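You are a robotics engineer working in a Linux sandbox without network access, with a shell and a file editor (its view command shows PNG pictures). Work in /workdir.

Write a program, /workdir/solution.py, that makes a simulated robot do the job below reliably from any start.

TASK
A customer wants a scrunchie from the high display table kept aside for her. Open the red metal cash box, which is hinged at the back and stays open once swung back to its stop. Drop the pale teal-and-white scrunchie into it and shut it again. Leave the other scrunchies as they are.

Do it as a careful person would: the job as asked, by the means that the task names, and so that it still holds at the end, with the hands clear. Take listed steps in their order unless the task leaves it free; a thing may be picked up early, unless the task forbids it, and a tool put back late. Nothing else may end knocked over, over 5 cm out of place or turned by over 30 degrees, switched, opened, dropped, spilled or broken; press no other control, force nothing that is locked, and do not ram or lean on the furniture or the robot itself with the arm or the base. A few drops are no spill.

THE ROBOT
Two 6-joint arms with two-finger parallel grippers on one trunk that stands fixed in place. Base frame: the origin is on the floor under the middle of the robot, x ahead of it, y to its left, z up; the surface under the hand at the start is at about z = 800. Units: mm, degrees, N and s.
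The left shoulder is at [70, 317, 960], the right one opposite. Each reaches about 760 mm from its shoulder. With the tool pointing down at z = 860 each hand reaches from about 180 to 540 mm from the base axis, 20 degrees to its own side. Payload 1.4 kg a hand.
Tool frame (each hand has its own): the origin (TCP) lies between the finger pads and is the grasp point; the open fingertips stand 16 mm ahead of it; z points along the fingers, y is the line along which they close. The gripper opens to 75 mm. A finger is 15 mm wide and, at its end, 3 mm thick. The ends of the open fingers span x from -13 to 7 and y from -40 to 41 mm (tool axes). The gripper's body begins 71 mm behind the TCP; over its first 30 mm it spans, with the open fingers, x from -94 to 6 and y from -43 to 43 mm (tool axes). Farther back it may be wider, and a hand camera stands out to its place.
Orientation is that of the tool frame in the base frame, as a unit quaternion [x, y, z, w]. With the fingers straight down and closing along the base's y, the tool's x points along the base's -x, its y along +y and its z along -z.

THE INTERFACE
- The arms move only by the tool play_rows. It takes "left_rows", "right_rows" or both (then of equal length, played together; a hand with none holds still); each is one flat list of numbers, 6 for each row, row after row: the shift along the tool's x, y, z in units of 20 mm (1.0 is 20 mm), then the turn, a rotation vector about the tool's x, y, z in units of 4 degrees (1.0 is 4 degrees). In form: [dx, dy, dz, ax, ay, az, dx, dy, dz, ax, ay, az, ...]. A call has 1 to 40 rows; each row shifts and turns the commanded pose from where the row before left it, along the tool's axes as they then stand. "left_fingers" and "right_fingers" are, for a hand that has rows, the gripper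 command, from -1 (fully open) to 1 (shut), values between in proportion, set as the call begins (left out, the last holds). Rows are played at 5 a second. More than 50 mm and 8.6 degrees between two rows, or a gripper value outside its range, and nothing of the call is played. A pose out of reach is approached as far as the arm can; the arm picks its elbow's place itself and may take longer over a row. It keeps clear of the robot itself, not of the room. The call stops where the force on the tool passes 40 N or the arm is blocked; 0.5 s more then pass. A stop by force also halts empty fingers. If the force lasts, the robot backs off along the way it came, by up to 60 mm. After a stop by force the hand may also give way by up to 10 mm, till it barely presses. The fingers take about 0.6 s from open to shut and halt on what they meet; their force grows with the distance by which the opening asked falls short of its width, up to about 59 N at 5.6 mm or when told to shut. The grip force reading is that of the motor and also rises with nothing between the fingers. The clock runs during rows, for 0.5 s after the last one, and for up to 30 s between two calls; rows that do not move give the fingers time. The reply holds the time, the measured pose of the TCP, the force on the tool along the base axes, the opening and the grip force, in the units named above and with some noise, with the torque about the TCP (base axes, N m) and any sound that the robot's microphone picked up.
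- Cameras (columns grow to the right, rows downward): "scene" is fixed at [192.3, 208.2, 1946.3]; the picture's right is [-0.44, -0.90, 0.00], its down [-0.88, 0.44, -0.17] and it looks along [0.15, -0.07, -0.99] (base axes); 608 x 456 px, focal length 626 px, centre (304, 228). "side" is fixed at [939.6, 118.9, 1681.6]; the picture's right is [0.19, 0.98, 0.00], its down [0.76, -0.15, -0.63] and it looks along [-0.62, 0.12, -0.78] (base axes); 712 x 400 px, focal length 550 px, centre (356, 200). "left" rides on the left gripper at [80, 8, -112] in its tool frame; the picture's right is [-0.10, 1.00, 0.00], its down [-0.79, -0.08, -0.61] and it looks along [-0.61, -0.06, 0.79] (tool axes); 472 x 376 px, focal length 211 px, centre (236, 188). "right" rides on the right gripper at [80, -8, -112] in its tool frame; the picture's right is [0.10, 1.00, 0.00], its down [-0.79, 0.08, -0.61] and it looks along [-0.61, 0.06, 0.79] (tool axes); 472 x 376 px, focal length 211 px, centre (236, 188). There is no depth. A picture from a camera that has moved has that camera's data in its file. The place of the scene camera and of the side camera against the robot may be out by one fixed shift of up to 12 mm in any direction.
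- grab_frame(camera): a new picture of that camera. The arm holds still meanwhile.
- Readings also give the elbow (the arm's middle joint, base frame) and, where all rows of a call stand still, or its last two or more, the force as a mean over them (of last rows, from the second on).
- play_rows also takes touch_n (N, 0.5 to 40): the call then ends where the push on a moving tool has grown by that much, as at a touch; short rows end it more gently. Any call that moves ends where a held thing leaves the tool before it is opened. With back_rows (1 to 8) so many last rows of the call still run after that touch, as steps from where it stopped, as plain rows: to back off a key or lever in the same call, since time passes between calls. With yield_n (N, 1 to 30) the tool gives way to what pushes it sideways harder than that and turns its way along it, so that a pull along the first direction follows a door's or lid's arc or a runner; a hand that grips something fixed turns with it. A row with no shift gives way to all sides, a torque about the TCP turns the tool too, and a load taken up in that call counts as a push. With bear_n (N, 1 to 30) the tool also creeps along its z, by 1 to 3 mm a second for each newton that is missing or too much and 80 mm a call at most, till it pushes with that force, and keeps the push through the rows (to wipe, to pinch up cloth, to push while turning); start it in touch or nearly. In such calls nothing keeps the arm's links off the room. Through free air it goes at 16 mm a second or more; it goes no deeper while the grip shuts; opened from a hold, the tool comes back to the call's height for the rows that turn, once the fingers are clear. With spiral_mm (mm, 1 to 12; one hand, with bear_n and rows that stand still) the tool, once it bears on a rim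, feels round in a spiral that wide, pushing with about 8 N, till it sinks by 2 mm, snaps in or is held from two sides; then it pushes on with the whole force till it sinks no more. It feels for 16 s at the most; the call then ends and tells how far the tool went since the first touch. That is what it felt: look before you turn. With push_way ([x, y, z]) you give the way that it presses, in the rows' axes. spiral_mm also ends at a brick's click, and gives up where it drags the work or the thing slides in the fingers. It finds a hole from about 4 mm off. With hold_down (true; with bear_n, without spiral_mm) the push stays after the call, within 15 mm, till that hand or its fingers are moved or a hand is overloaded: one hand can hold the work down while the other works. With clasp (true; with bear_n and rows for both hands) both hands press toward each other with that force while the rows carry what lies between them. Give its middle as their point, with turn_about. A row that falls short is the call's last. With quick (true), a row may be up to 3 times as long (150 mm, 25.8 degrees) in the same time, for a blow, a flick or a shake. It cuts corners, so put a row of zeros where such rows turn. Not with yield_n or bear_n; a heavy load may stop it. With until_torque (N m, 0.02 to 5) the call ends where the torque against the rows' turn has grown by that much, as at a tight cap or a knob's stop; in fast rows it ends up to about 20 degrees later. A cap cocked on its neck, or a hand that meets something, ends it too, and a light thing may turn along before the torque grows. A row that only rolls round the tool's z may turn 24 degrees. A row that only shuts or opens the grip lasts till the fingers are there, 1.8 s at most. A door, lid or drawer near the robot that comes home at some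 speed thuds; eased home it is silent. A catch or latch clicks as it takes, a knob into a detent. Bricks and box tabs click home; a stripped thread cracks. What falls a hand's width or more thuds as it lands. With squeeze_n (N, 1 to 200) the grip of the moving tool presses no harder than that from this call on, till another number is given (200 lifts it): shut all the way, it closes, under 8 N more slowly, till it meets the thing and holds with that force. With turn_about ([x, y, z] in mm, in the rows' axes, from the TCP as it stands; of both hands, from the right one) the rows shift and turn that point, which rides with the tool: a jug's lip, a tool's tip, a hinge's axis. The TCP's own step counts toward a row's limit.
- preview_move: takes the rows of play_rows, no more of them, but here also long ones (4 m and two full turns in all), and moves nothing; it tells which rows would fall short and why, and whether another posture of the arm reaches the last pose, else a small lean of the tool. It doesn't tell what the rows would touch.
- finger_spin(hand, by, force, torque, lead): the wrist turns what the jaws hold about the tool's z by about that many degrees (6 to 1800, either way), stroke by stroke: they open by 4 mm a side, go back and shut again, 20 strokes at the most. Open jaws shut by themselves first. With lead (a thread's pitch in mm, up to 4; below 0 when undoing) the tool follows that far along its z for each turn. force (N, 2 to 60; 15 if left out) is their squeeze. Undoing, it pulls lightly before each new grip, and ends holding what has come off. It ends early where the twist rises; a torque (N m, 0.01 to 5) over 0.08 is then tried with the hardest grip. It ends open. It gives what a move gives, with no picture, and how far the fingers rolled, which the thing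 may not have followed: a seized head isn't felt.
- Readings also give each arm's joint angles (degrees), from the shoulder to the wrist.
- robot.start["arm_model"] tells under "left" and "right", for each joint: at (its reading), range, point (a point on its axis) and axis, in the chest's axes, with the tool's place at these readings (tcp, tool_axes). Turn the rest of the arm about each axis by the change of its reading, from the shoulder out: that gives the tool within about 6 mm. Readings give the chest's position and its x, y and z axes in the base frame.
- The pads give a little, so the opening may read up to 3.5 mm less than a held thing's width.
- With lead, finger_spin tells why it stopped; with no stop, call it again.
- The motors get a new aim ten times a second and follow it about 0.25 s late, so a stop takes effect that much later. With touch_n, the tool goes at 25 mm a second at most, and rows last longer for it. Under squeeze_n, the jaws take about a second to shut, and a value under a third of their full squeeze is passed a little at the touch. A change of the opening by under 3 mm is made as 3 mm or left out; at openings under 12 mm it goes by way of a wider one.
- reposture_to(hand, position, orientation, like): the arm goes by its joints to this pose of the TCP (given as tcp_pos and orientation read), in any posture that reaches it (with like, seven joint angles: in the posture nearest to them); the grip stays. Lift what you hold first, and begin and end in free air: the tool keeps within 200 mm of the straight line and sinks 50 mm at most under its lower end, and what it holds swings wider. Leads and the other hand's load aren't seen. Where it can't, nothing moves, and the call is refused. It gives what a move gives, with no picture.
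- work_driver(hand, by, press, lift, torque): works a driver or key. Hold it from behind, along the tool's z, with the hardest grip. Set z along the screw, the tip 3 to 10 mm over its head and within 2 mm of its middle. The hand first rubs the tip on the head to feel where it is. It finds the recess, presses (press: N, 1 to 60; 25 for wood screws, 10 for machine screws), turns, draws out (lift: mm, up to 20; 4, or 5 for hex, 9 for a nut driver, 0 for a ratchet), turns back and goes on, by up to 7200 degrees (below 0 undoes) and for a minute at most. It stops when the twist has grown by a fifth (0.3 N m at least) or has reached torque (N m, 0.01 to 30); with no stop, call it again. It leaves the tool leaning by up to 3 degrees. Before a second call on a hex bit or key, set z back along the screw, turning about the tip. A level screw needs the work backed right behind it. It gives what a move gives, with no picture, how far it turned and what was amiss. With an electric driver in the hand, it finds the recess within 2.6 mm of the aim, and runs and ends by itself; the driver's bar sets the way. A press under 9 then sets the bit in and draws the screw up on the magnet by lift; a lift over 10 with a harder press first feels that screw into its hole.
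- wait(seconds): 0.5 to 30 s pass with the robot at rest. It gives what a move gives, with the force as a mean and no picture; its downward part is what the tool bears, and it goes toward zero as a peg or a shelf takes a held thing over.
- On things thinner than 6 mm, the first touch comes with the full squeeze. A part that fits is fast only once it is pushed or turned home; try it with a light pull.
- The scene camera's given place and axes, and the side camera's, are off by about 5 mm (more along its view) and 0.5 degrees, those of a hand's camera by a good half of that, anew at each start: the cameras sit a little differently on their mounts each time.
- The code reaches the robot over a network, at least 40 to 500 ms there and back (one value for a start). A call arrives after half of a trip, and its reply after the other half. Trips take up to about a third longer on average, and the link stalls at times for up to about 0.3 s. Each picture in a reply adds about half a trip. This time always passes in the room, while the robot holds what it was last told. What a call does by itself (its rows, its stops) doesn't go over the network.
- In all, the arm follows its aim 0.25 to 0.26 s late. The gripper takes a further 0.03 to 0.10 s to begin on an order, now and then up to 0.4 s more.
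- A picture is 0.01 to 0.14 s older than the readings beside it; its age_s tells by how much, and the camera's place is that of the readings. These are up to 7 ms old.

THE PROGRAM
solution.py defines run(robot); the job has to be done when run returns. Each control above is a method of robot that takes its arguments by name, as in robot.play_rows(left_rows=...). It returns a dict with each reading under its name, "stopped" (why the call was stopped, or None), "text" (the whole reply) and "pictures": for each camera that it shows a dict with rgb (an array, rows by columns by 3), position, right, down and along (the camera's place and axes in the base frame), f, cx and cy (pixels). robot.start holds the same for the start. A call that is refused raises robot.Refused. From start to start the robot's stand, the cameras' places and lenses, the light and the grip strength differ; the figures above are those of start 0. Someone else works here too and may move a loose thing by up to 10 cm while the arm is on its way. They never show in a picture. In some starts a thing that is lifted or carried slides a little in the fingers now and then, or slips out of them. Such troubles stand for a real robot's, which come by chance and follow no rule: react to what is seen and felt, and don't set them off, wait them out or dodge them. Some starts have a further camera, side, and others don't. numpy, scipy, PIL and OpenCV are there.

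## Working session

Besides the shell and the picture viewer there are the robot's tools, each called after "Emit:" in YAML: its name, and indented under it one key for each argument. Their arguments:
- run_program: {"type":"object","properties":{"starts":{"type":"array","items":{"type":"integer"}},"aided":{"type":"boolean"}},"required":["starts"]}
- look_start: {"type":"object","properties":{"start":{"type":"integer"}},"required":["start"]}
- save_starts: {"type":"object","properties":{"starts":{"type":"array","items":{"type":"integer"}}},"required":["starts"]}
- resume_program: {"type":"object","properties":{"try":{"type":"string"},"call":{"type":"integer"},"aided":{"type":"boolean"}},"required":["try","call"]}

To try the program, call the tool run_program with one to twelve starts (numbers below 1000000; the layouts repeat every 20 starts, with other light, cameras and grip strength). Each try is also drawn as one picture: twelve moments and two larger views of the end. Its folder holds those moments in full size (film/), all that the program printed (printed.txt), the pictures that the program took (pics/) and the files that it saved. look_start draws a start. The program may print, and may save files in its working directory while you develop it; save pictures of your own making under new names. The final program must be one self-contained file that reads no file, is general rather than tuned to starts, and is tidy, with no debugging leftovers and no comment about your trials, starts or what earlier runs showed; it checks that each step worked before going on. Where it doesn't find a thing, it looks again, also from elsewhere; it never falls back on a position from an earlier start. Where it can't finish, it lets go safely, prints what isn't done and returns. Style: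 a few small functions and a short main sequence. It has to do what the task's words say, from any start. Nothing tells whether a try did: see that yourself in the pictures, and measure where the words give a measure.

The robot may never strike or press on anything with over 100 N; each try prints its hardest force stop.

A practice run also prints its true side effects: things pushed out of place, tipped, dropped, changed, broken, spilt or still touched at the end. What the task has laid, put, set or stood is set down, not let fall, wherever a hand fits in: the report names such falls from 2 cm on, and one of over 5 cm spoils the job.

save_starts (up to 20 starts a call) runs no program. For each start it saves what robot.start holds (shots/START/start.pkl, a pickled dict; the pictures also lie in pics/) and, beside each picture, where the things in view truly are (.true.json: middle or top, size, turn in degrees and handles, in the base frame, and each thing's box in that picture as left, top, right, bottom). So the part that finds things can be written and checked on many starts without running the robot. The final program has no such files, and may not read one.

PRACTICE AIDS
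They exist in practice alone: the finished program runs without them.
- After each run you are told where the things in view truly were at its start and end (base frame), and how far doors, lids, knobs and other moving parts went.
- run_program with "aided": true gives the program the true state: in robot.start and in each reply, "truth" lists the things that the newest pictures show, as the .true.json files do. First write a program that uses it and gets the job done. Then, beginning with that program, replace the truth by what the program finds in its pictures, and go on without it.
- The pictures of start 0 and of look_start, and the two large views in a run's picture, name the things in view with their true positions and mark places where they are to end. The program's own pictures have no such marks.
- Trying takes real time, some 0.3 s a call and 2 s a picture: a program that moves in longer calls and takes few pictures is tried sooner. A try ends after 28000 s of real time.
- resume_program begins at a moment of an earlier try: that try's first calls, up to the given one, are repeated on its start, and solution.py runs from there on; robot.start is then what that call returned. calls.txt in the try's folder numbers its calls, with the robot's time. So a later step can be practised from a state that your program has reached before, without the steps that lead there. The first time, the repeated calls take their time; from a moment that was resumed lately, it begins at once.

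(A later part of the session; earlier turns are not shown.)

View /workdir/runs/083_start85/film.png

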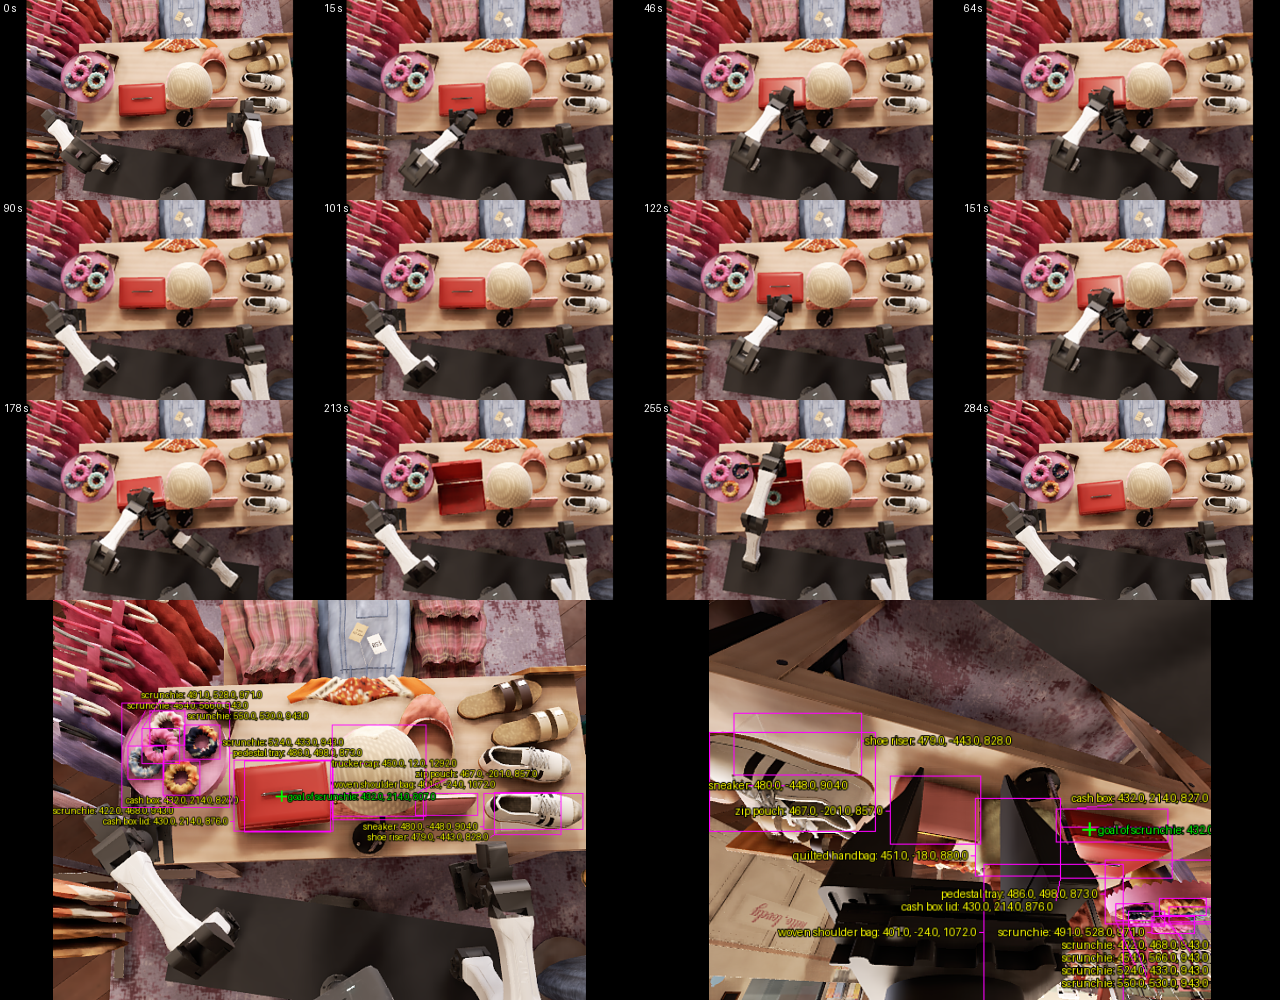

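```bash
cd /workdir && cat runs/083_start85/calls.txt | cut -c1-170 | sed -n 1,200p
```

```text
1 2.0 s play_rows
2 2.8 s play_rows
3 2.8 s grab_frame
4 5.3 s grab_frame
5 5.6 s grab_frame
6 8.8 s play_rows
7 8.8 s grab_frame
8 12.0 s play_rows
9 12.0 s grab_frame
10 14.8 s play_rows
11 14.8 s grab_frame
12 17.5 s play_rows
13 17.6 s grab_frame
14 20.3 s play_rows
15 20.3 s grab_frame
16 22.4 s play_rows
17 23.7 s play_rows
18 25.1 s play_rows
19 27.1 s play_rows
20 27.8 s play_rows
21 30.2 s play_rows
22 31.8 s play_rows
23 31.8 s grab_frame
24 39.7 s play_rows
25 39.7 s grab_frame
26 40.5 s preview_move
27 43.3 s play_rows
28 43.3 s grab_frame
29 46.0 s play_rows
30 47.7 s play_rows
31 50.5 s play_rows
32 50.6 s grab_frame
33 52.6 s play_rows
34 52.7 s grab_frame
35 55.0 s play_rows
36 55.0 s grab_frame
37 56.5 s play_rows
38 56.5 s grab_frame
39 58.1 s play_rows
40 58.1 s grab_frame
41 59.6 s play_rows
42 59.7 s grab_frame
43 61.1 s play_rows
44 61.2 s grab_frame
45 62.8 s play_rows
46 62.8 s grab_frame
47 64.3 s play_rows
48 64.4 s grab_frame
49 66.4 s play_rows
50 67.2 s play_rows
51 68.9 s play_rows
52 77.1 s play_rows
53 77.9 s reposture_to
54 78.7 s play_rows
55 81.0 s play_rows
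56 82.6 s play_rows
57 84.1 s play_rows
58 84.9 s reposture_to
59 85.0 s grab_frame
60 87.5 s play_rows
61 89.8 s play_rows
62 89.9 s grab_frame
63 92.5 s grab_frame
64 95.9 s play_rows
65 95.9 s grab_frame
66 98.9 s play_rows
67 101.5 s play_rows
68 101.6 s grab_frame
69 104.5 s grab_frame
70 104.9 s grab_frame
71 108.5 s play_rows
72 108.6 s grab_frame
73 112.4 s play_rows
74 112.5 s grab_frame
75 116.3 s play_rows
76 116.4 s grab_frame
77 119.5 s play_rows
78 119.5 s grab_frame
79 122.4 s play_rows
80 122.5 s grab_frame
81 124.6 s play_rows
82 126.2 s play_rows
83 127.8 s play_rows
84 129.7 s play_rows
85 130.5 s play_rows
86 132.6 s play_rows
87 132.7 s grab_frame
88 140.6 s play_rows
89 140.7 s grab_frame
90 141.7 s preview_move
91 144.5 s play_rows
92 144.6 s grab_frame
93 147.9 s play_rows
94 148.0 s grab_frame
95 150.7 s play_rows
96 152.5 s play_rows
97 154.5 s play_rows
98 154.5 s grab_frame
99 156.6 s play_rows
100 156.7 s grab_frame
101 158.8 s play_rows
102 158.9 s grab_frame
103 160.4 s play_rows
104 160.5 s grab_frame
105 162.0 s play_rows
106 162.1 s grab_frame
107 163.7 s play_rows
108 163.7 s grab_frame
109 165.3 s play_rows
110 165.3 s grab_frame
111 166.8 s play_rows
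112 166.9 s grab_frame
113 168.4 s play_rows
114 168.5 s grab_frame
115 170.1 s play_rows
116 170.1 s grab_frame
117 171.8 s play_rows
118 171.8 s grab_frame
119 173.4 s play_rows
120 173.4 s grab_frame
121 175.0 s play_rows
122 177.8 s play_rows
123 179.5 s play_rows
124 187.9 s play_rows
125 187.9 s grab_frame
126 189.9 s play_rows
127 190.0 s grab_frame
128 191.9 s play_rows
129 191.9 s preview_move
130 192.0 s preview_move
131 192.0 s preview_move
132 192.1 s preview_move
133 192.1 s preview_move
134 192.2 s preview_move
135 192.2 s preview_move
136 192.3 s preview_move
137 192.3 s preview_move
138 192.4 s preview_move
139 200.5 s play_rows
140 201.4 s play_rows
141 203.9 s play_rows
142 205.5 s play_rows
143 207.5 s play_rows
144 208.3 s reposture_to
145 208.3 s grab_frame
146 210.5 s play_rows
147 213.1 s play_rows
148 213.2 s grab_frame
149 213.4 s grab_frame
150 213.6 s preview_move
151 213.7 s preview_move
152 213.7 s preview_move
153 215.9 s play_rows
154 215.9 s grab_frame
155 217.7 s play_rows
156 217.8 s grab_frame
157 220.5 s preview_move
158 220.6 s preview_move
159 220.6 s preview_move
160 221.4 s play_rows
161 223.9 s play_rows
162 224.0 s grab_frame
163 226.7 s play_rows
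164 230.3 s play_rows
165 232.8 s play_rows
166 236.3 s play_rows
167 236.4 s grab_frame
168 238.6 s play_rows
169 240.6 s play_rows
170 242.6 s play_rows
171 243.3 s play_rows
172 245.3 s play_rows
173 247.4 s play_rows
174 249.0 s play_rows
175 249.1 s grab_frame
176 250.2 s grab_frame
177 250.5 s preview_move
178 250.6 s preview_move
179 255.4 s play_rows
180 255.4 s grab_frame
181 258.3 s play_rows
182 262.9 s play_rows
183 267.9 s play_rows
184 270.0 s play_rows
185 272.3 s play_rows
186 273.9 s play_rows
187 277.1 s play_rows
188 277.1 s grab_frame
189 280.6 s play_rows
190 281.8 s play_rows
191 284.4 s play_rows
```

Emit:
run_program:
  starts: [89,90,91,92,93,94,96,475,495,515,535,555]

```text
start 89: the simulator could not run this start; take another

start 90: the program ran to its end; ended at 153 s after 98 calls; force stops 0; side effects: none; picture: runs/084_start90/film.png
truly, at the start (base frame, mm): scrunchie middle [497.0, 473.0, 971.0], turned -10.0 degrees; cash box middle [457.0, 243.0, 826.0], turned -79.0 degrees; shoe riser middle [515.0, -407.0, 828.0], turned 100.0 degrees; sneaker middle [516.0, -412.0, 904.0], turned 94.0 degrees; zip pouch middle [503.0, -165.0, 857.0], turned 100.0 degrees; sneaker middle [656.0, -400.0, 848.0], turned 92.0 degrees; scrunchie middle [458.0, 502.0, 943.0], turned -110.0 degrees; scrunchie middle [489.0, 601.0, 943.0], turned -160.0 degrees; sweater on a hanger middle [156.0, 942.0, 941.0], turned 86.0 degrees; sweater on a hanger middle [111.0, 945.0, 941.0], turned 86.0 degrees; quilted handbag middle [484.0, 25.0, 880.0], turned 100.0 degrees; visor middle [689.0, -121.0, 836.0], turned 96.0 degrees; pedestal tray middle [521.0, 534.0, 873.0], turned 100.0 degrees; sweater on a hanger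 middle [65.0, 949.0, 941.0], turned 86.0 degrees; woven shoulder bag middle [436.0, 11.0, 1072.0], turned 100.0 degrees; scrunchie middle [526.0, 563.0, 971.0], turned -60.0 degrees
truly, at the end (base frame, mm): scrunchie middle [457.0, 290.0, 817.0], turned -8.0 degrees; cash box middle [460.0, 242.0, 827.0], turned -81.0 degrees; scrunchie middle [457.0, 502.0, 943.0], turned -110.0 degrees; scrunchie middle [489.0, 601.0, 943.0], turned -160.0 degrees; scrunchie middle [526.0, 563.0, 971.0], turned -60.0 degrees; pedestal tray middle [521.0, 534.0, 873.0], turned 100.0 degrees; woven shoulder bag middle [436.0, 11.0, 1072.0], turned 100.0 degrees; scrunchie middle [559.0, 469.0, 943.0], turned 100.0 degrees; zip pouch middle [503.0, -165.0, 857.0], turned 100.0 degrees; cash box lid middle [458.0, 242.0, 876.0], turned to -0.0 degrees (shut 0.0, open 105.0); sneaker middle [516.0, -412.0, 904.0], turned 94.0 degrees; shoe riser middle [515.0, -407.0, 828.0], turned 100.0 degrees; scrunchie middle [585.0, 565.0, 943.0], turned 150.0 degrees; quilted handbag middle [484.0, 25.0, 880.0], turned 100.0 degrees
truly, parts that move: cash box lid turns from 0 (shut) to 105 (open) degrees: -0 at the start, -0 to 105 on the way, -0 at the end
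Done.

start 91: the program ran to its end; ended at 189 s after 102 calls; force stops 0; side effects: none; picture: runs/084_start91/film.png
truly, at the start (base frame, mm): scrunchie middle [461.0, 438.0, 971.0], turned -10.0 degrees; cash box middle [422.0, 208.0, 826.0], turned -79.0 degrees; zip pouch middle [467.0, -201.0, 857.0], turned 100.0 degrees; shoe riser middle [479.0, -443.0, 828.0], turned 100.0 degrees; sneaker middle [480.0, -448.0, 904.0], turned 94.0 degrees; scrunchie middle [423.0, 467.0, 943.0], turned -110.0 degrees; scrunchie middle [454.0, 566.0, 943.0], turned -160.0 degrees; quilted handbag middle [449.0, -10.0, 880.0], turned 100.0 degrees; pedestal tray middle [486.0, 498.0, 873.0], turned 100.0 degrees; woven shoulder bag middle [401.0, -24.0, 1072.0], turned 100.0 degrees; scrunchie middle [491.0, 528.0, 971.0], turned -60.0 degrees; sneaker middle [620.0, -436.0, 848.0], turned 92.0 degrees; visor middle [654.0, -157.0, 836.0], turned 96.0 degrees; sweater on a hanger middle [121.0, 907.0, 941.0], turned 86.0 degrees; scrunchie middle [523.0, 434.0, 943.0], turned 100.0 degrees; sweater on a hanger middle [75.0, 910.0, 941.0], turned 86.0 degrees
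truly, at the end (base frame, mm): scrunchie middle [434.0, 256.0, 817.0], turned -14.0 degrees; cash box middle [434.0, 209.0, 827.0], turned -78.0 degrees; scrunchie middle [422.0, 468.0, 943.0], turned -110.0 degrees; scrunchie middle [454.0, 566.0, 943.0], turned -160.0 degrees; scrunchie middle [491.0, 528.0, 971.0], turned -60.0 degrees; woven shoulder bag middle [401.0, -24.0, 1072.0], turned 100.0 degrees; pedestal tray middle [486.0, 498.0, 873.0], turned 100.0 degrees; scrunchie middle [524.0, 433.0, 943.0], turned 100.0 degrees; zip pouch middle [467.0, -201.0, 857.0], turned 100.0 degrees; scrunchie middle [550.0, 530.0, 943.0], turned 150.0 degrees; sneaker middle [480.0, -448.0, 904.0], turned 94.0 degrees; cash box lid middle [432.0, 209.0, 876.0], turned to -0.0 degrees (shut 0.0, open 105.0); shoe riser middle [479.0, -443.0, 828.0], turned 100.0 degrees; quilted handbag middle [449.0, -11.0, 880.0], turned 100.0 degrees; trucker cap middle [450.0, 12.0, 1292.0], turned 110.0 degrees
truly, parts that move: cash box lid turns from 0 (shut) to 105 (open) degrees: -0 at the start, -0 to 105 on the way, -0 at the end
Done.

start 92: the program ran to its end; ended at 198 s after 107 calls; force stops 0; side effects: none; picture: runs/084_start92/film.png
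truly, at the start (base frame, mm): scrunchie middle [497.0, 473.0, 971.0], turned -10.0 degrees; cash box middle [457.0, 243.0, 826.0], turned -79.0 degrees; shoe riser middle [515.0, -407.0, 828.0], turned 100.0 degrees; sneaker middle [516.0, -412.0, 904.0], turned 94.0 degrees; zip pouch middle [503.0, -165.0, 857.0], turned 100.0 degrees; sneaker middle [656.0, -400.0, 848.0], turned 92.0 degrees; scrunchie middle [458.0, 502.0, 943.0], turned -110.0 degrees; sweater on a hanger middle [156.0, 942.0, 941.0], turned 86.0 degrees; scrunchie middle [489.0, 601.0, 943.0], turned -160.0 degrees; sweater on a hanger middle [111.0, 945.0, 941.0], turned 86.0 degrees; quilted handbag middle [484.0, 25.0, 880.0], turned 100.0 degrees; sweater on a hanger middle [65.0, 949.0, 941.0], turned 86.0 degrees; visor middle [689.0, -121.0, 836.0], turned 96.0 degrees; woven shoulder bag middle [436.0, 11.0, 1072.0], turned 100.0 degrees; pedestal tray middle [521.0, 534.0, 873.0], turned 100.0 degrees; scrunchie middle [526.0, 563.0, 971.0], turned -60.0 degrees
truly, at the end (base frame, mm): scrunchie middle [456.0, 297.0, 817.0], turned -4.0 degrees; cash box middle [457.0, 245.0, 827.0], turned -78.0 degrees; scrunchie middle [457.0, 502.0, 943.0], turned -110.0 degrees; scrunchie middle [489.0, 601.0, 943.0], turned -160.0 degrees; scrunchie middle [526.0, 563.0, 971.0], turned -60.0 degrees; pedestal tray middle [521.0, 534.0, 873.0], turned 100.0 degrees; woven shoulder bag middle [436.0, 11.0, 1072.0], turned 100.0 degrees; scrunchie middle [558.0, 469.0, 943.0], turned 100.0 degrees; cash box lid middle [455.0, 244.0, 876.0], turned to -0.0 degrees (shut 0.0, open 105.0); zip pouch middle [503.0, -165.0, 857.0], turned 100.0 degrees; sneaker middle [516.0, -412.0, 904.0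], turned 94.0 degrees; scrunchie middle [585.0, 565.0, 943.0], turned 150.0 degrees; shoe riser middle [515.0, -407.0, 828.0], turned 100.0 degrees; quilted handbag middle [484.0, 25.0, 880.0], turned 100.0 degrees
truly, parts that move: cash box lid turns from 0 (shut) to 105 (open) degrees: -0 at the start, -0 to 105 on the way, -0 at the end
Done.

start 93: the program ran to its end; ended at 244 s after 125 calls; force stops 0; side effects: none; picture: runs/084_start93/film.png
truly, at the start (base frame, mm): scrunchie middle [461.0, 438.0, 971.0], turned -10.0 degrees; cash box middle [422.0, 208.0, 826.0], turned -79.0 degrees; zip pouch middle [467.0, -201.0, 857.0], turned 100.0 degrees; shoe riser middle [479.0, -443.0, 828.0], turned 100.0 degrees; sneaker middle [480.0, -448.0, 904.0], turned 94.0 degrees; scrunchie middle [423.0, 467.0, 943.0], turned -110.0 degrees; scrunchie middle [454.0, 566.0, 943.0], turned -160.0 degrees; quilted handbag middle [449.0, -10.0, 880.0], turned 100.0 degrees; pedestal tray middle [486.0, 498.0, 873.0], turned 100.0 degrees; woven shoulder bag middle [401.0, -24.0, 1072.0], turned 100.0 degrees; scrunchie middle [491.0, 528.0, 971.0], turned -60.0 degrees; sneaker middle [620.0, -436.0, 848.0], turned 92.0 degrees; visor middle [654.0, -157.0, 836.0], turned 96.0 degrees; scrunchie middle [523.0, 434.0, 943.0], turned 100.0 degrees; sweater on a hanger middle [121.0, 907.0, 941.0], turned 86.0 degrees; scrunchie middle [550.0, 530.0, 943.0], turned 150.0 degrees
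truly, at the end (base frame, mm): scrunchie middle [418.0, 245.0, 817.0], turned -14.0 degrees; cash box middle [420.0, 204.0, 827.0], turned -79.0 degrees; scrunchie middle [422.0, 468.0, 943.0], turned -110.0 degrees; scrunchie middle [454.0, 566.0, 943.0], turned -160.0 degrees; scrunchie middle [491.0, 528.0, 971.0], turned -60.0 degrees; woven shoulder bag middle [401.0, -24.0, 1072.0], turned 100.0 degrees; pedestal tray middle [486.0, 498.0, 873.0], turned 100.0 degrees; scrunchie middle [524.0, 433.0, 943.0], turned 100.0 degrees; zip pouch middle [467.0, -201.0, 857.0], turned 100.0 degrees; scrunchie middle [550.0, 530.0, 943.0], turned 150.0 degrees; cash box lid middle [417.0, 203.0, 876.0], turned to -0.0 degrees (shut 0.0, open 105.0); sneaker middle [480.0, -448.0, 904.0], turned 94.0 degrees; shoe riser middle [479.0, -443.0, 828.0], turned 100.0 degrees; quilted handbag middle [450.0, -16.0, 880.0], turned 100.0 degrees; trucker cap middle [450.0, 12.0, 1292.0], turned 110.0 degrees
truly, parts that move: cash box lid turns from 0 (shut) to 105 (open) degrees: -0 at the start, -0 to 105 on the way, -0 at the end
Done.

start 94: the program ran to its end; ended at 215 s after 126 calls; force stops 0; side effects: none; picture: runs/084_start94/film.png
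truly, at the start (base frame, mm): scrunchie middle [497.0, 473.0, 971.0], turned -10.0 degrees; cash box middle [457.0, 243.0, 826.0], turned -79.0 degrees; shoe riser middle [515.0, -407.0, 828.0], turned 100.0 degrees; sneaker middle [516.0, -412.0, 904.0], turned 94.0 degrees; zip pouch middle [503.0, -165.0, 857.0], turned 100.0 degrees; sneaker middle [656.0, -400.0, 848.0], turned 92.0 degrees; scrunchie middle [458.0, 502.0, 943.0], turned -110.0 degrees; scrunchie middle [489.0, 601.0, 943.0], turned -160.0 degrees; sweater on a hanger middle [156.0, 942.0, 941.0], turned 86.0 degrees; sweater on a hanger middle [111.0, 945.0, 941.0], turned 86.0 degrees; quilted handbag middle [484.0, 25.0, 880.0], turned 100.0 degrees; visor middle [689.0, -121.0, 836.0], turned 96.0 degrees; sweater on a hanger middle [65.0, 949.0, 941.0], turned 86.0 degrees; woven shoulder bag middle [436.0, 11.0, 1072.0], turned 100.0 degrees; pedestal tray middle [521.0, 534.0, 873.0], turned 100.0 degrees; scrunchie middle [526.0, 563.0, 971.0], turned -60.0 degrees
truly, at the end (base frame, mm): scrunchie middle [441.0, 298.0, 817.0], turned -3.0 degrees; cash box middle [444.0, 246.0, 827.0], turned -78.0 degrees; scrunchie middle [457.0, 503.0, 943.0], turned -110.0 degrees; scrunchie middle [489.0, 601.0, 943.0], turned -160.0 degrees; scrunchie middle [526.0, 563.0, 971.0], turned -60.0 degrees; woven shoulder bag middle [436.0, 11.0, 1072.0], turned 100.0 degrees; pedestal tray middle [521.0, 534.0, 873.0], turned 100.0 degrees; zip pouch middle [503.0, -165.0, 857.0], turned 100.0 degrees; scrunchie middle [559.0, 469.0, 943.0], turned 100.0 degrees; cash box lid middle [442.0, 246.0, 876.0], turned to -0.0 degrees (shut 0.0, open 105.0); sneaker middle [516.0, -412.0, 904.0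], turned 94.0 degrees; shoe riser middle [515.0, -407.0, 828.0], turned 100.0 degrees; scrunchie middle [585.0, 565.0, 943.0], turned 150.0 degrees; quilted handbag middle [484.0, 25.0, 880.0], turned 100.0 degrees
truly, parts that move: cash box lid turns from 0 (shut) to 105 (open) degrees: -0 at the start, -0 to 105 on the way, -0 at the end
Done.

start 96: the program ran to its end; ended at 186 s after 123 calls; force stops 0; side effects: none; picture: runs/084_start96/film.png
truly, at the start (base frame, mm): scrunchie middle [461.0, 438.0, 971.0], turned -10.0 degrees; cash box middle [422.0, 208.0, 826.0], turned -79.0 degrees; zip pouch middle [467.0, -201.0, 857.0], turned 100.0 degrees; shoe riser middle [479.0, -443.0, 828.0], turned 100.0 degrees; sneaker middle [480.0, -448.0, 904.0], turned 94.0 degrees; scrunchie middle [423.0, 467.0, 943.0], turned -110.0 degrees; scrunchie middle [454.0, 566.0, 943.0], turned -160.0 degrees; quilted handbag middle [449.0, -10.0, 880.0], turned 100.0 degrees; woven shoulder bag middle [401.0, -24.0, 1072.0], turned 100.0 degrees; pedestal tray middle [486.0, 498.0, 873.0], turned 100.0 degrees; scrunchie middle [491.0, 528.0, 971.0], turned -60.0 degrees; sneaker middle [620.0, -436.0, 848.0], turned 92.0 degrees; sweater on a hanger middle [121.0, 907.0, 941.0], turned 86.0 degrees; visor middle [654.0, -157.0, 836.0], turned 96.0 degrees; sweater on a hanger middle [75.0, 910.0, 941.0], turned 86.0 degrees; scrunchie middle [523.0, 434.0, 943.0], turned 100.0 degrees
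truly, at the end (base frame, mm): scrunchie middle [426.0, 257.0, 817.0], turned -8.0 degrees; cash box middle [430.0, 206.0, 826.0], turned -79.0 degrees; scrunchie middle [422.0, 467.0, 943.0], turned -110.0 degrees; scrunchie middle [454.0, 566.0, 943.0], turned -160.0 degrees; scrunchie middle [491.0, 528.0, 971.0], turned -60.0 degrees; woven shoulder bag middle [401.0, -24.0, 1072.0], turned 100.0 degrees; pedestal tray middle [486.0, 498.0, 873.0], turned 100.0 degrees; zip pouch middle [467.0, -201.0, 857.0], turned 100.0 degrees; scrunchie middle [523.0, 434.0, 943.0], turned 100.0 degrees; scrunchie middle [550.0, 530.0, 943.0], turned 150.0 degrees; sneaker middle [480.0, -448.0, 904.0], turned 94.0 degrees; shoe riser middle [479.0, -443.0, 828.0], turned 100.0 degrees; cash box lid middle [428.0, 205.0, 876.0], turned to -0.0 degrees (shut 0.0, open 105.0); quilted handbag middle [449.0, -14.0, 880.0], turned 100.0 degrees; trucker cap middle [450.0, 12.0, 1292.0], turned 110.0 degrees
truly, parts that move: cash box lid turns from 0 (shut) to 105 (open) degrees: -0 at the start, -0 to 105 on the way, -0 at the end
Done.

start 475: the program ran to its end; ended at 210 s after 161 calls; force stops 1, the hardest at 40 N; side effects: none; picture: runs/084_start475/film.png
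truly, at the start (base frame, mm): scrunchie middle [736.0, -116.0, 971.0], turned -55.0 degrees; cash box middle [545.0, -251.0, 826.0], turned -124.0 degrees; cash box lid middle [543.0, -250.0, 876.0], turned to -0.0 degrees (shut 0.0, open 105.0); quilted handbag middle [410.0, -425.0, 880.0], turned 55.0 degrees; woven shoulder bag middle [366.0, -400.0, 1072.0], turned 55.0 degrees; zip pouch middle [288.0, -572.0, 857.0], turned 55.0 degrees; scrunchie middle [729.0, -69.0, 943.0], turned -155.0 degrees; scrunchie middle [777.0, -163.0, 943.0], turned 55.0 degrees; sweater on a hanger middle [737.0, 559.0, 941.0], turned 41.0 degrees; pedestal tray middle [796.0, -91.0, 873.0], turned 55.0 degrees; sweater on a hanger middle [767.0, 525.0, 941.0], turned 41.0 degrees; sweater on a hanger middle [797.0, 490.0, 941.0], turned 41.0 degrees; visor middle [451.0, -673.0, 836.0], turned 51.0 degrees
truly, at the end (base frame, mm): scrunchie middle [574.0, -236.0, 817.0], turned -104.0 degrees; cash box middle [543.0, -241.0, 827.0], turned -120.0 degrees; woven shoulder bag middle [366.0, -400.0, 1072.0], turned 55.0 degrees; quilted handbag middle [410.0, -425.0, 880.0], turned 55.0 degrees; trucker cap middle [426.0, -410.0, 1292.0], turned 65.0 degrees; cash box lid middle [542.0, -240.0, 876.0], turned to -0.0 degrees (shut 0.0, open 105.0); zip pouch middle [288.0, -572.0, 857.0], turned 55.0 degrees
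truly, parts that move: cash box lid turns from 0 (shut) to 105 (open) degrees: -0 at the start, -0 to 105 on the way, -0 at the end
Done.

start 495: the program ran to its end; ended at 182 s after 127 calls; force stops 0; side effects: none; picture: runs/084_start495/film.png
truly, at the start (base frame, mm): scrunchie middle [736.0, -116.0, 971.0], turned -55.0 degrees; cash box middle [545.0, -251.0, 826.0], turned -124.0 degrees; cash box lid middle [543.0, -250.0, 876.0], turned to -0.0 degrees (shut 0.0, open 105.0); quilted handbag middle [410.0, -425.0, 880.0], turned 55.0 degrees; woven shoulder bag middle [366.0, -400.0, 1072.0], turned 55.0 degrees; zip pouch middle [288.0, -572.0, 857.0], turned 55.0 degrees; scrunchie middle [729.0, -69.0, 943.0], turned -155.0 degrees; scrunchie middle [777.0, -163.0, 943.0], turned 55.0 degrees; sweater on a hanger middle [737.0, 559.0, 941.0], turned 41.0 degrees; pedestal tray middle [796.0, -91.0, 873.0], turned 55.0 degrees; sweater on a hanger middle [767.0, 525.0, 941.0], turned 41.0 degrees; sweater on a hanger middle [797.0, 490.0, 941.0], turned 41.0 degrees; visor middle [451.0, -673.0, 836.0], turned 51.0 degrees
truly, at the end (base frame, mm): scrunchie middle [542.0, -251.0, 817.0], turned -106.0 degrees; cash box middle [543.0, -250.0, 826.0], turned -123.0 degrees; woven shoulder bag middle [366.0, -400.0, 1072.0], turned 54.0 degrees; quilted handbag middle [410.0, -425.0, 880.0], turned 55.0 degrees; trucker cap middle [426.0, -410.0, 1292.0], turned 65.0 degrees; cash box lid middle [541.0, -248.0, 876.0], turned to -0.0 degrees (shut 0.0, open 105.0); zip pouch middle [288.0, -572.0, 857.0], turned 55.0 degrees
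truly, parts that move: cash box lid turns from 0 (shut) to 105 (open) degrees: -0 at the start, -0 to 105 on the way, -0 at the end
Done.

start 515: the simulator could not run this start; take another

start 535: the program ran to its end; ended at 194 s after 142 calls; force stops 0; side effects: none; picture: runs/084_start535/film.png
truly, at the start (base frame, mm): scrunchie middle [736.0, -116.0, 971.0], turned -55.0 degrees; cash box middle [545.0, -251.0, 826.0], turned -124.0 degrees; cash box lid middle [543.0, -250.0, 876.0], turned to -0.0 degrees (shut 0.0, open 105.0); quilted handbag middle [410.0, -425.0, 880.0], turned 55.0 degrees; woven shoulder bag middle [366.0, -400.0, 1072.0], turned 55.0 degrees; zip pouch middle [288.0, -572.0, 857.0], turned 55.0 degrees; scrunchie middle [729.0, -69.0, 943.0], turned -155.0 degrees; scrunchie middle [777.0, -163.0, 943.0], turned 55.0 degrees; sweater on a hanger middle [737.0, 559.0, 941.0], turned 41.0 degrees; pedestal tray middle [796.0, -91.0, 873.0], turned 55.0 degrees; sweater on a hanger middle [767.0, 525.0, 941.0], turned 41.0 degrees; sweater on a hanger middle [797.0, 490.0, 941.0], turned 41.0 degrees; visor middle [451.0, -673.0, 836.0], turned 51.0 degrees
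truly, at the end (base frame, mm): scrunchie middle [577.0, -248.0, 817.0], turned -106.0 degrees; cash box middle [548.0, -252.0, 827.0], turned -123.0 degrees; woven shoulder bag middle [366.0, -400.0, 1072.0], turned 55.0 degrees; quilted handbag middle [410.0, -425.0, 880.0], turned 55.0 degrees; trucker cap middle [426.0, -410.0, 1292.0], turned 65.0 degrees; zip pouch middle [288.0, -572.0, 857.0], turned 55.0 degrees; cash box lid middle [546.0, -251.0, 876.0], turned to -0.0 degrees (shut 0.0, open 105.0)
truly, parts that move: cash box lid turns from 0 (shut) to 105 (open) degrees: -0 at the start, -0 to 105 on the way, -0 at the end
Done.

start 555: the simulator could not run this start; take another
```

View /workdir/runs/084_start475/film.png

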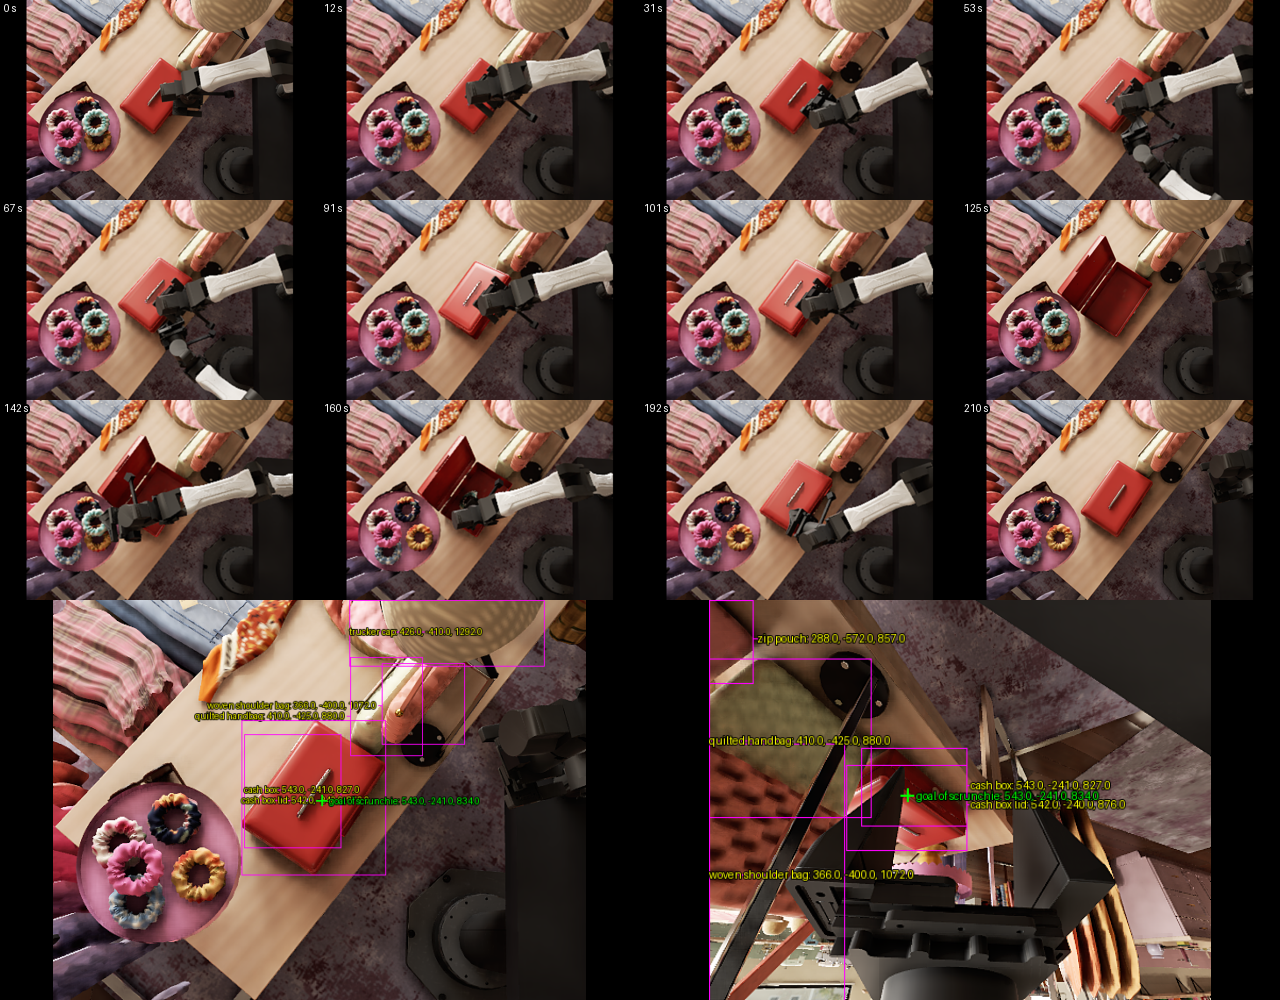

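```bash
cd /workdir && cmp solution.py src/final_v21.py && echo same; ls runs/084_start475 runs/084_start475/pics | head -40; for d in runs/083_start* runs/084_start*; do echo $d $(wc -l < $d/calls.txt) "reposture:" $(grep -c reposture $d/calls.txt) "|" $(cat $d/printed.txt | tr '\n' ' '); done; grep -n -i -E "open\(|pickle|truth|SAY|SHOW|NOTE|import |start [0-9]|trial" solution.py
```

```text
same
runs/084_start475:
calls.txt
film
film.png
pics
printed.txt
solution.py

runs/084_start475/pics:
000_left.json
000_left.png
000_right.json
000_right.png
000_scene.json
000_scene.png
000_side.json
000_side.png
003_scene.json
003_scene.png
004_side.json
004_side.png
005_left.json
005_left.png
008_right.json
008_right.png
010_right.json
010_right.png
013_right.json
013_right.png
027_right.json
027_right.png
030_left.json
030_left.png
033_left.json
033_left.png
036_left.json
036_left.png
041_right.json
041_right.png
043_right.json
runs/083_start79 106 reposture: 0 | Done.
runs/083_start80 117 reposture: 0 | Done.
runs/083_start81 124 reposture: 1 | Done.
runs/083_start82 127 reposture: 0 | Done.
runs/083_start84 126 reposture: 1 | Done.
runs/083_start85 191 reposture: 3 | Done.
runs/083_start86 99 reposture: 0 | Done.
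runs/083_start87 93 reposture: 0 | Done.
runs/083_start88 118 reposture: 0 | Done.
runs/084_start475 161 reposture: 2 | Done.
runs/084_start495 127 reposture: 0 | Done.
runs/084_start535 142 reposture: 0 | Done.
runs/084_start90 98 reposture: 0 | Done.
runs/084_start91 102 reposture: 0 | Done.
runs/084_start92 107 reposture: 1 | Done.
runs/084_start93 125 reposture: 0 | Done.
runs/084_start94 126 reposture: 0 | Done.
runs/084_start96 123 reposture: 1 | Done.
6:import copy
7:import re
9:import cv2
10:import numpy as np
11:from numpy.linalg import inv, norm
12:from scipy.spatial import ConvexHull
13:from scipy.spatial.transform import Rotation
239:    """A picture, and how things would show in it for a given belief."""
265:        """The place at a height that shows so many pixels from the picture's middle."""
278:        """How much of a colour shows at those of the points that are in view, from 0 to 1."""
391:        self.note(start)
395:    def note(self, reply):
484:            arm.note(reply)
507:                arm.note(self.robot.reposture_to(hand=arm.side, position=arm.aim[:3, 3].tolist(),
564:    """Boxes of every heading, about where the view shows a red patch of their size."""
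694:def box_is_open(rig):
780:    """Tells whether the lid alone is lifted: the red inside then shows where the lock would be."""
887:def swing_open(rig):
915:            swing_open(rig)
920:    return box_is_open(rig)
1013:    return (sight_box(rig) or box_is_open(rig)) and holds_scrunchie(rig)
1040:    """Tells whether teal shows on the floor of the box and none across its rim."""
1052:    return box_is_open(rig) and scrunchie_in_box(rig)
1116:        box_is_open(rig)
1124:        if box_is_open(rig):
1129:        box_is_open(rig)
1139:    box_is_open(rig)
```

```bash
cd /workdir && sed -n 1,330p solution.py
```

```text
"""Open the red cash box, put the teal scrunchie into it and shut it again.

Lengths are in mm, angles in degrees and poses are 4 x 4 matrices. The box's own frame has its
origin under its middle, x toward the hinge, y to the left and z up.
"""
import copy
import re

import cv2
import numpy as np
from numpy.linalg import inv, norm
from scipy.spatial import ConvexHull
from scipy.spatial.transform import Rotation


# ---------------------------------------------------------------- geometry

def pose(shift=(0, 0, 0), turn=(0, 0, 0)):
    matrix = np.eye(4)
    matrix[:3, :3] = cv2.Rodrigues(np.radians(np.array(turn, float)))[0]
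    matrix[:3, 3] = shift
    return matrix


def apply(matrix, points):
    return np.asarray(points, float) @ matrix[:3, :3].T + matrix[:3, 3]


def turn_about(point, turn):
    return pose(point, turn) @ pose(np.negative(point))


def turn_of(matrix):
    return Rotation.from_matrix(matrix[:3, :3]).as_rotvec(degrees=True)


def hand_pose(place, heading, pitch, roll=0, point=(0, 0, 0)):
    """The pose that puts a point of the tool at a place, pointing `pitch` below the horizon."""
    return (pose(place, (0, 0, heading)) @ pose(turn=(0, 90 + pitch, 0))
            @ pose(turn=(0, 0, roll)) @ pose(-np.array(point)))


class Solid:
    """A convex shape, given by its corners."""

    def __init__(self, corners):
        hull = ConvexHull(corners)
        self.planes = hull.equations
        pairs = [(f, g, np.delete(hull.simplices[f], k)) for f, others in enumerate(hull.neighbors)
                 for k, g in enumerate(others) if f < g]
        self.faces = np.array([(f, g) for f, g, _ in pairs])
        self.ends = hull.points[[ends for _, _, ends in pairs]]

    def hit(self, eye, rays):
        """Which of the rays from the eye meet the shape."""
        slope = rays @ self.planes[:, :3].T + 1e-12
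        reach = -(self.planes @ np.append(eye, 1)) / slope
        return np.where(slope < 0, reach, 0).max(-1) < np.where(slope > 0, reach, np.inf).min(-1)

    def outline(self, eye, step):
        """Points on the outline as seen from the eye, each with the way out of the shape."""
        facing = (self.planes @ np.append(eye, 1) > 0)[self.faces]
        points, outs = [], []
        for edge in np.flatnonzero(facing[:, 0] != facing[:, 1]):
            a, b = self.ends[edge]
            count = int(norm(b - a) / step + 0.7)
            out = np.cross(a - eye, b - a)
            out *= np.sign(out @ self.planes[self.faces[edge], :3].sum(0)) / norm(out)
            points += [a + (b - a) * (k + 0.5) / count for k in range(count)]
            outs += [out] * count
        return np.reshape(points, (-1, 3)), np.reshape(outs, (-1, 3))


def shell(*levels):
    """A shape from level rectangles with cut corners: (height, half depth, half width, cut)."""
    return Solid([(sx * (depth - cx), sy * (width - cy), z) for z, depth, width, cut in levels
                  for sx in (-1, 1) for sy in (-1, 1) for cx, cy in ((cut, 0), (0, cut))])


def fingers(opening):
    """Tip and root of both fingers, in the tool frame."""
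    waist = [(-26.5, 0, -14.5), (8, 0, -14.5), (8, 6.3, -14.5)]
    tip = [(-1.7, 0, 15.6), (-9.7, 0, 9.3), (-20.9, 0, -5.8), (8, 0, 15), (8, 0.9, 14.5), (8, 3.7, 0)]
    root = [(-41.2, 0, -37.5), (-51, 0, -53.2), (8, 0, -53.2), (8, 22.5, -53.2)]
    return [Solid((np.array(waist + piece) + (0, opening / 2, 0)) * (1, side, 1))
            for side in (1, -1) for piece in (tip, root)]


BODY = shell((0, 75.7, 115.8, 1.3), (53, 83.2, 125, 5.4))
LID = shell((53, 83.2, 125, 5.4), (76, 81.8, 122.9, 6), (81.4, 73.4, 110.4, 4))
LIP = Solid([(x, y, z) for x in (-89, -82) for y in (-35, 35) for z in (57, 65)])
LOCK = Solid([(x, 11 * np.cos(a), 31.7 + 11 * np.sin(a)) for a in np.arange(20) * np.pi / 10
              for x in (-81, -83)])
HINGE = np.array([84.5, 0, 54])
HEEL = np.array([75.7, 0, 0])
LID_STOP = 105
LID_FACE = [(x, y, 70) for x in range(-60, 61, 20) for y in range(-100, 101, 20)]
BOX_FLOOR = [(x, y, 20) for x in range(-64, 65, 4) for y in range(-104, 105, 4)]
BOX_RIM = [(x, y, 52) for x in range(-82, 80, 4) for y in range(-118, 119, 4) if x == -82 or abs(y) == 118]
SCRUNCHIE = Solid([(r * np.cos(a), r * np.sin(a), z) for a in np.arange(20) * np.pi / 10
                   for r, z in ((34, -14), (44, -5), (44, 5), (34, 14))])
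PALM = Solid([(x, y, z) for x in (-94, 16) for y in (-62, 62) for z in (-100, -53)])
CAMERA = Solid([(x, y, z) for x in (-80, 105) for y in (-34, 34) for z in (-170, -95)])
SURROUNDINGS = Solid([(x, y, z) for x in (-200, 360) for y in (-250, 520) for z in (0, 200)])  # of the box
TABLE = 800
MIDDLE = np.array([380, 200, 900])  # of the space that the hands work in


# ---------------------------------------------------------------- what is known

class Belief:
    """Best values and joint spread of where the things are and how far the robot's data are off."""

    SPREAD = {"box": (300, 300, 4, 40), "lid": (1,), "tilt": (0.05,),
              "scrunchie": (300, 300, 100), "ruffle": (2,), "lean": (1, 1),
              "scene": (8, 8, 10, 0.5, 0.5, 0.5), "side": (8, 8, 10, 0.5, 0.5, 0.5),
              **{hand + part: spread for hand in ("left", "right") for part, spread in (
                  ("", (3, 3, 3, 0.3, 0.3, 0.3)), (" arm", (4, 4, 4, 1.2, 1.2, 1.2)),
                  (" wrist", (3, 3, 3, 2.5, 2.5, 2.5)))}}

    def __init__(self):
        ends = np.cumsum([len(spread) for spread in self.SPREAD.values()])
        self.index = {name: np.arange(end - len(spread), end)
                      for (name, spread), end in zip(self.SPREAD.items(), ends)}
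        self.values = np.zeros(ends[-1])
        self["box"], self["scrunchie"] = (*MIDDLE[:2], 0, 0), MIDDLE
        self.cov = np.diag(np.concatenate(list(self.SPREAD.values())) ** 2.0)

    def __getitem__(self, name):
        return self.values[self.index[name]]

    def __setitem__(self, name, value):
        self.values[self.index[name]] = value

    def copy(self):
        twin = copy.copy(self)
        twin.values, twin.cov = self.values.copy(), self.cov.copy()
        return twin

    def loosen(self, name, spread):
        self.cov[self.index[name], self.index[name]] += np.square(spread)

    def reset(self, name, value, spread):
        self[name] = value
        self.cov[self.index[name], :] = self.cov[:, self.index[name]] = 0
        self.loosen(name, spread)

    def forget(self):
        """Returns to what was known at the start, but for the scrunchie, which may be in the hand."""
        for name in self.SPREAD.keys() - {"scrunchie", "ruffle", "lean"}:
            self.reset(name, Belief()[name], self.SPREAD[name])

    def fitted(self, prior, misfit, names, scale):
        """Robust Gauss-Newton steps from here that weigh `misfit` (pixels) against the prior."""
        result, firmness = self.copy(), inv(prior.cov)
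        for _ in range(3):
            error = misfit(result)
            slopes = np.zeros((len(error), len(self.values)))
            for i in np.concatenate([self.index[name] for name in names]):
                result.values[i] += 0.01
                slopes[:, i] = (misfit(result) - error) / 0.01
                result.values[i] -= 0.01
            weights = min(1, 40 / len(error)) / (scale ** 2 + error ** 2)
            result.cov = inv(firmness + slopes.T * weights @ slopes)
            result.values -= result.cov @ (slopes.T @ (weights * error)
                                           + firmness @ (result.values - prior.values))
        return result

    def spot(self):
        x, y, z, heading = self["box"]
        return pose((x, y, TABLE + z), (0, 0, heading))

    def box(self):
        return self.spot() @ turn_about(HEEL, (0, self["tilt"][0], 0))

    def lid(self, angle=None):
        angle = self["lid"][0] if angle is None else angle
        return self.box() @ turn_about(HINGE, (0, angle, 0))

    def lid_is_up(self):
        return self["lid"][0] > 50

    def scrunchie(self):
        size = 1 + self["ruffle"][0] / 100
        return pose(self["scrunchie"], (*self["lean"], 0)) @ np.diag([size, size, size, 1])

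    def errors(self, hand):
        """The two poses between which a read tool pose is put to give the true one."""
        arm, wrist = self[hand + " arm"], self[hand + " wrist"]
        return pose(MIDDLE + arm[:3], arm[3:]) @ pose(-MIDDLE), pose(wrist[:3], wrist[3:])

    def true(self, hand, read):
        arm, wrist = self.errors(hand)
        return arm @ read @ wrist

    def read(self, hand, true):
        arm, wrist = self.errors(hand)
        return inv(arm) @ true @ inv(wrist)


# ---------------------------------------------------------------- seeing

def redness(rgb):
    r, g, b = np.moveaxis(np.log(rgb + 12), -1, 0)
    return np.clip((r - g - abs(g - b) - 0.1) / 0.5, 0, 1)


def plainness(rgb):
    return 1 - redness(rgb)


def tealness(rgb):
    """Green without yellow, in warm or cool light; weighted up, as the scrunchie is partly white."""
    r, g, b = np.moveaxis(np.log(rgb + 25), -1, 0)
    green, warm = g - (r + b) / 2, (r - b) / 2
    return (2.5 * np.clip((green - 0.015 - 0.15 * abs(warm)) / 0.08, 0, 1)
            * np.clip((0.18 - warm) / 0.1, 0, 1) * (rgb[..., 1] > 45))


def paleness(rgb):
    """Teal and white alike, as against pink, yellow and dark; bare wood counts too."""
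    r, g, b = np.moveaxis(np.log(rgb + 25), -1, 0)
    return (np.clip((0.14 + g - (r + b) / 2) / 0.08, 0, 1) * np.clip((0.42 - g + b) / 0.15, 0, 1)
            * np.clip((rgb[..., 1] - 30) / 40, 0, 1))


def darkness(rgb):
    return np.clip(5 - np.log(rgb.max(-1) + 25), 0, 1)


def camera_pose(picture):
    matrix = pose(picture["position"])
    axes = np.transpose([picture[axis] for axis in ("right", "down", "along")])
    matrix[:3, :3] = Rotation.from_matrix(axes).as_matrix()
    return matrix


class View:
    """A picture, and how things would show in it for a given belief."""

    def __init__(self, name, picture, arm=None, other=None):
        self.name, self.rgb = name, picture["rgb"].astype(np.float32)
        self.focal, self.centre = picture["f"], np.array([picture["cx"], picture["cy"]]) - 0.5
        self.read, self.arm = camera_pose(picture), arm
        self.unknowns, self.gripper = [name], []
        if arm:
            self.unknowns += [name + " arm", name + " wrist"]
            self.gripper = [(solid, self.tool) for solid in fingers(arm.width) + [PALM]]
        if other:
            self.gripper += [(solid, lambda belief: belief.true(other.side, other.read))
                             for solid in fingers(other.width) + [PALM, CAMERA]]

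    def tool(self, belief):
        return belief.true(self.name, self.read @ inv(self.arm.mount))

    def camera(self, belief):
        given = self.tool(belief) @ self.arm.mount if self.arm else self.read
        return given @ pose(belief[self.name][:3], belief[self.name][3:])

    def pixels(self, belief, frame, points):
        seen = apply(inv(self.camera(belief)) @ frame(belief), points)
        return self.centre + self.focal * seen[:, :2] / np.maximum(seen[:, 2:], 1)

    def place(self, belief, height, shift=(0, 0)):
        """The place at a height that shows so many pixels from the picture's middle."""
        camera = self.camera(belief)
        eye, ray = camera[:3, 3], camera[:3, :3] @ (*shift, self.focal)
        return eye + ray * (height - eye[2]) / ray[2]

    def scale(self, belief, place):
        """Pixels per mm at a place."""
        return self.focal / norm(place - self.camera(belief)[:3, 3])

    def within(self, pixels):
        return np.all((pixels > 5) & (pixels < np.array(self.rgb.shape[1::-1]) - 6), axis=1)

    def shade(self, belief, frame, points, colour, hiders=()):
        """How much of a colour shows at those of the points that are in view, from 0 to 1."""
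        at = self.pixels(belief, frame, points).astype(np.float32)
        seen = self.within(at) & ~self.covered(belief, [*self.gripper, *hiders], at)
        shades = colour(cv2.remap(self.rgb, at[None], None, cv2.INTER_LINEAR))[0]
        return (shades[seen].sum() + 0.1) / (seen.sum() + 0.2)

    def covered(self, belief, parts, pixels):
        rays = np.insert((pixels - self.centre) / self.focal, 2, 1, axis=-1)
        hit = np.zeros(pixels.shape[:-1], bool)
        for solid, frame in parts:
            eye = inv(frame(belief)) @ self.camera(belief)
            hit |= solid.hit(eye[:3, 3], rays @ eye[:3, :3].T)
        return hit

    def outline(self, belief, parts, blockers):
        """For each part, the points of the common outline that are in plain view, with normals."""
        found = []
        for part in parts:
            solid, frame = part
            eye = (inv(frame(belief)) @ self.camera(belief))[:3, 3]
            points, outs = solid.outline(eye, max(2, 3 * norm(eye) / self.focal))
            at = self.pixels(belief, frame, points)
            normals = self.pixels(belief, frame, points + outs * 0.1) - at
            normals /= norm(normals, axis=1)[:, None] + 1e-9
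            keep = self.within(at)
            others = [other for other in parts if other is not part] + blockers
            for margin, hiders in ((3, others), (0.3, others), (-3, blockers)):
                keep &= ~self.covered(belief, hiders, at + margin * normals)
            found.append((frame, points[keep], normals[keep]))
        return found

    def edges(self, colour, at, normals, reach):
        """Where the colour ends along each normal, in pixels from `at`; NaN where it does not."""
        steps = np.arange(-reach - 3, reach + 3.1, 0.5)
        grid = (at[:, None] + steps[:, None] * normals[:, None]).astype(np.float32)
        line = cv2.remap(self.rgb, grid, None, cv2.INTER_LINEAR, borderMode=cv2.BORDER_REPLICATE)
        shade = colour(line)
        drop = (shade[:, :-12] + shade[:, 2:-10] - shade[:, 10:-2] - shade[:, 12:]) / 2
        best = drop.argmax(1)
        window = line[np.arange(len(at))[:, None], best[:, None] + np.arange(13)]
        inside, outside = window[:, :3].mean(1)[:, None], window[:, 10:].mean(1)[:, None]
        share = (((window[:, 2:11] - outside) * (inside - outside)).sum(2)
                 / (((inside - outside) ** 2).sum(2) + 1e-6))
        offset = steps[best + 2] - 0.25 + np.clip(share, 0, 1).sum(1) / 2
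        return np.where(drop.max(1) > 0.3, offset, np.nan)

    def search(self, belief, parts, colour, reach, region=None):
        """Slides the parts' shadow over the picture; gives the best score (0 to 1) and shift."""
        cell = 4
        shade = cv2.resize(colour(self.rgb), None, fx=1 / cell, fy=1 / cell,
                           interpolation=cv2.INTER_AREA) * 2 - 1
        grid = np.moveaxis(np.indices(shade.shape)[::-1], 0, -1) * cell + (cell - 1) / 2
        shade[self.covered(belief, self.gripper, grid)] = 0
```

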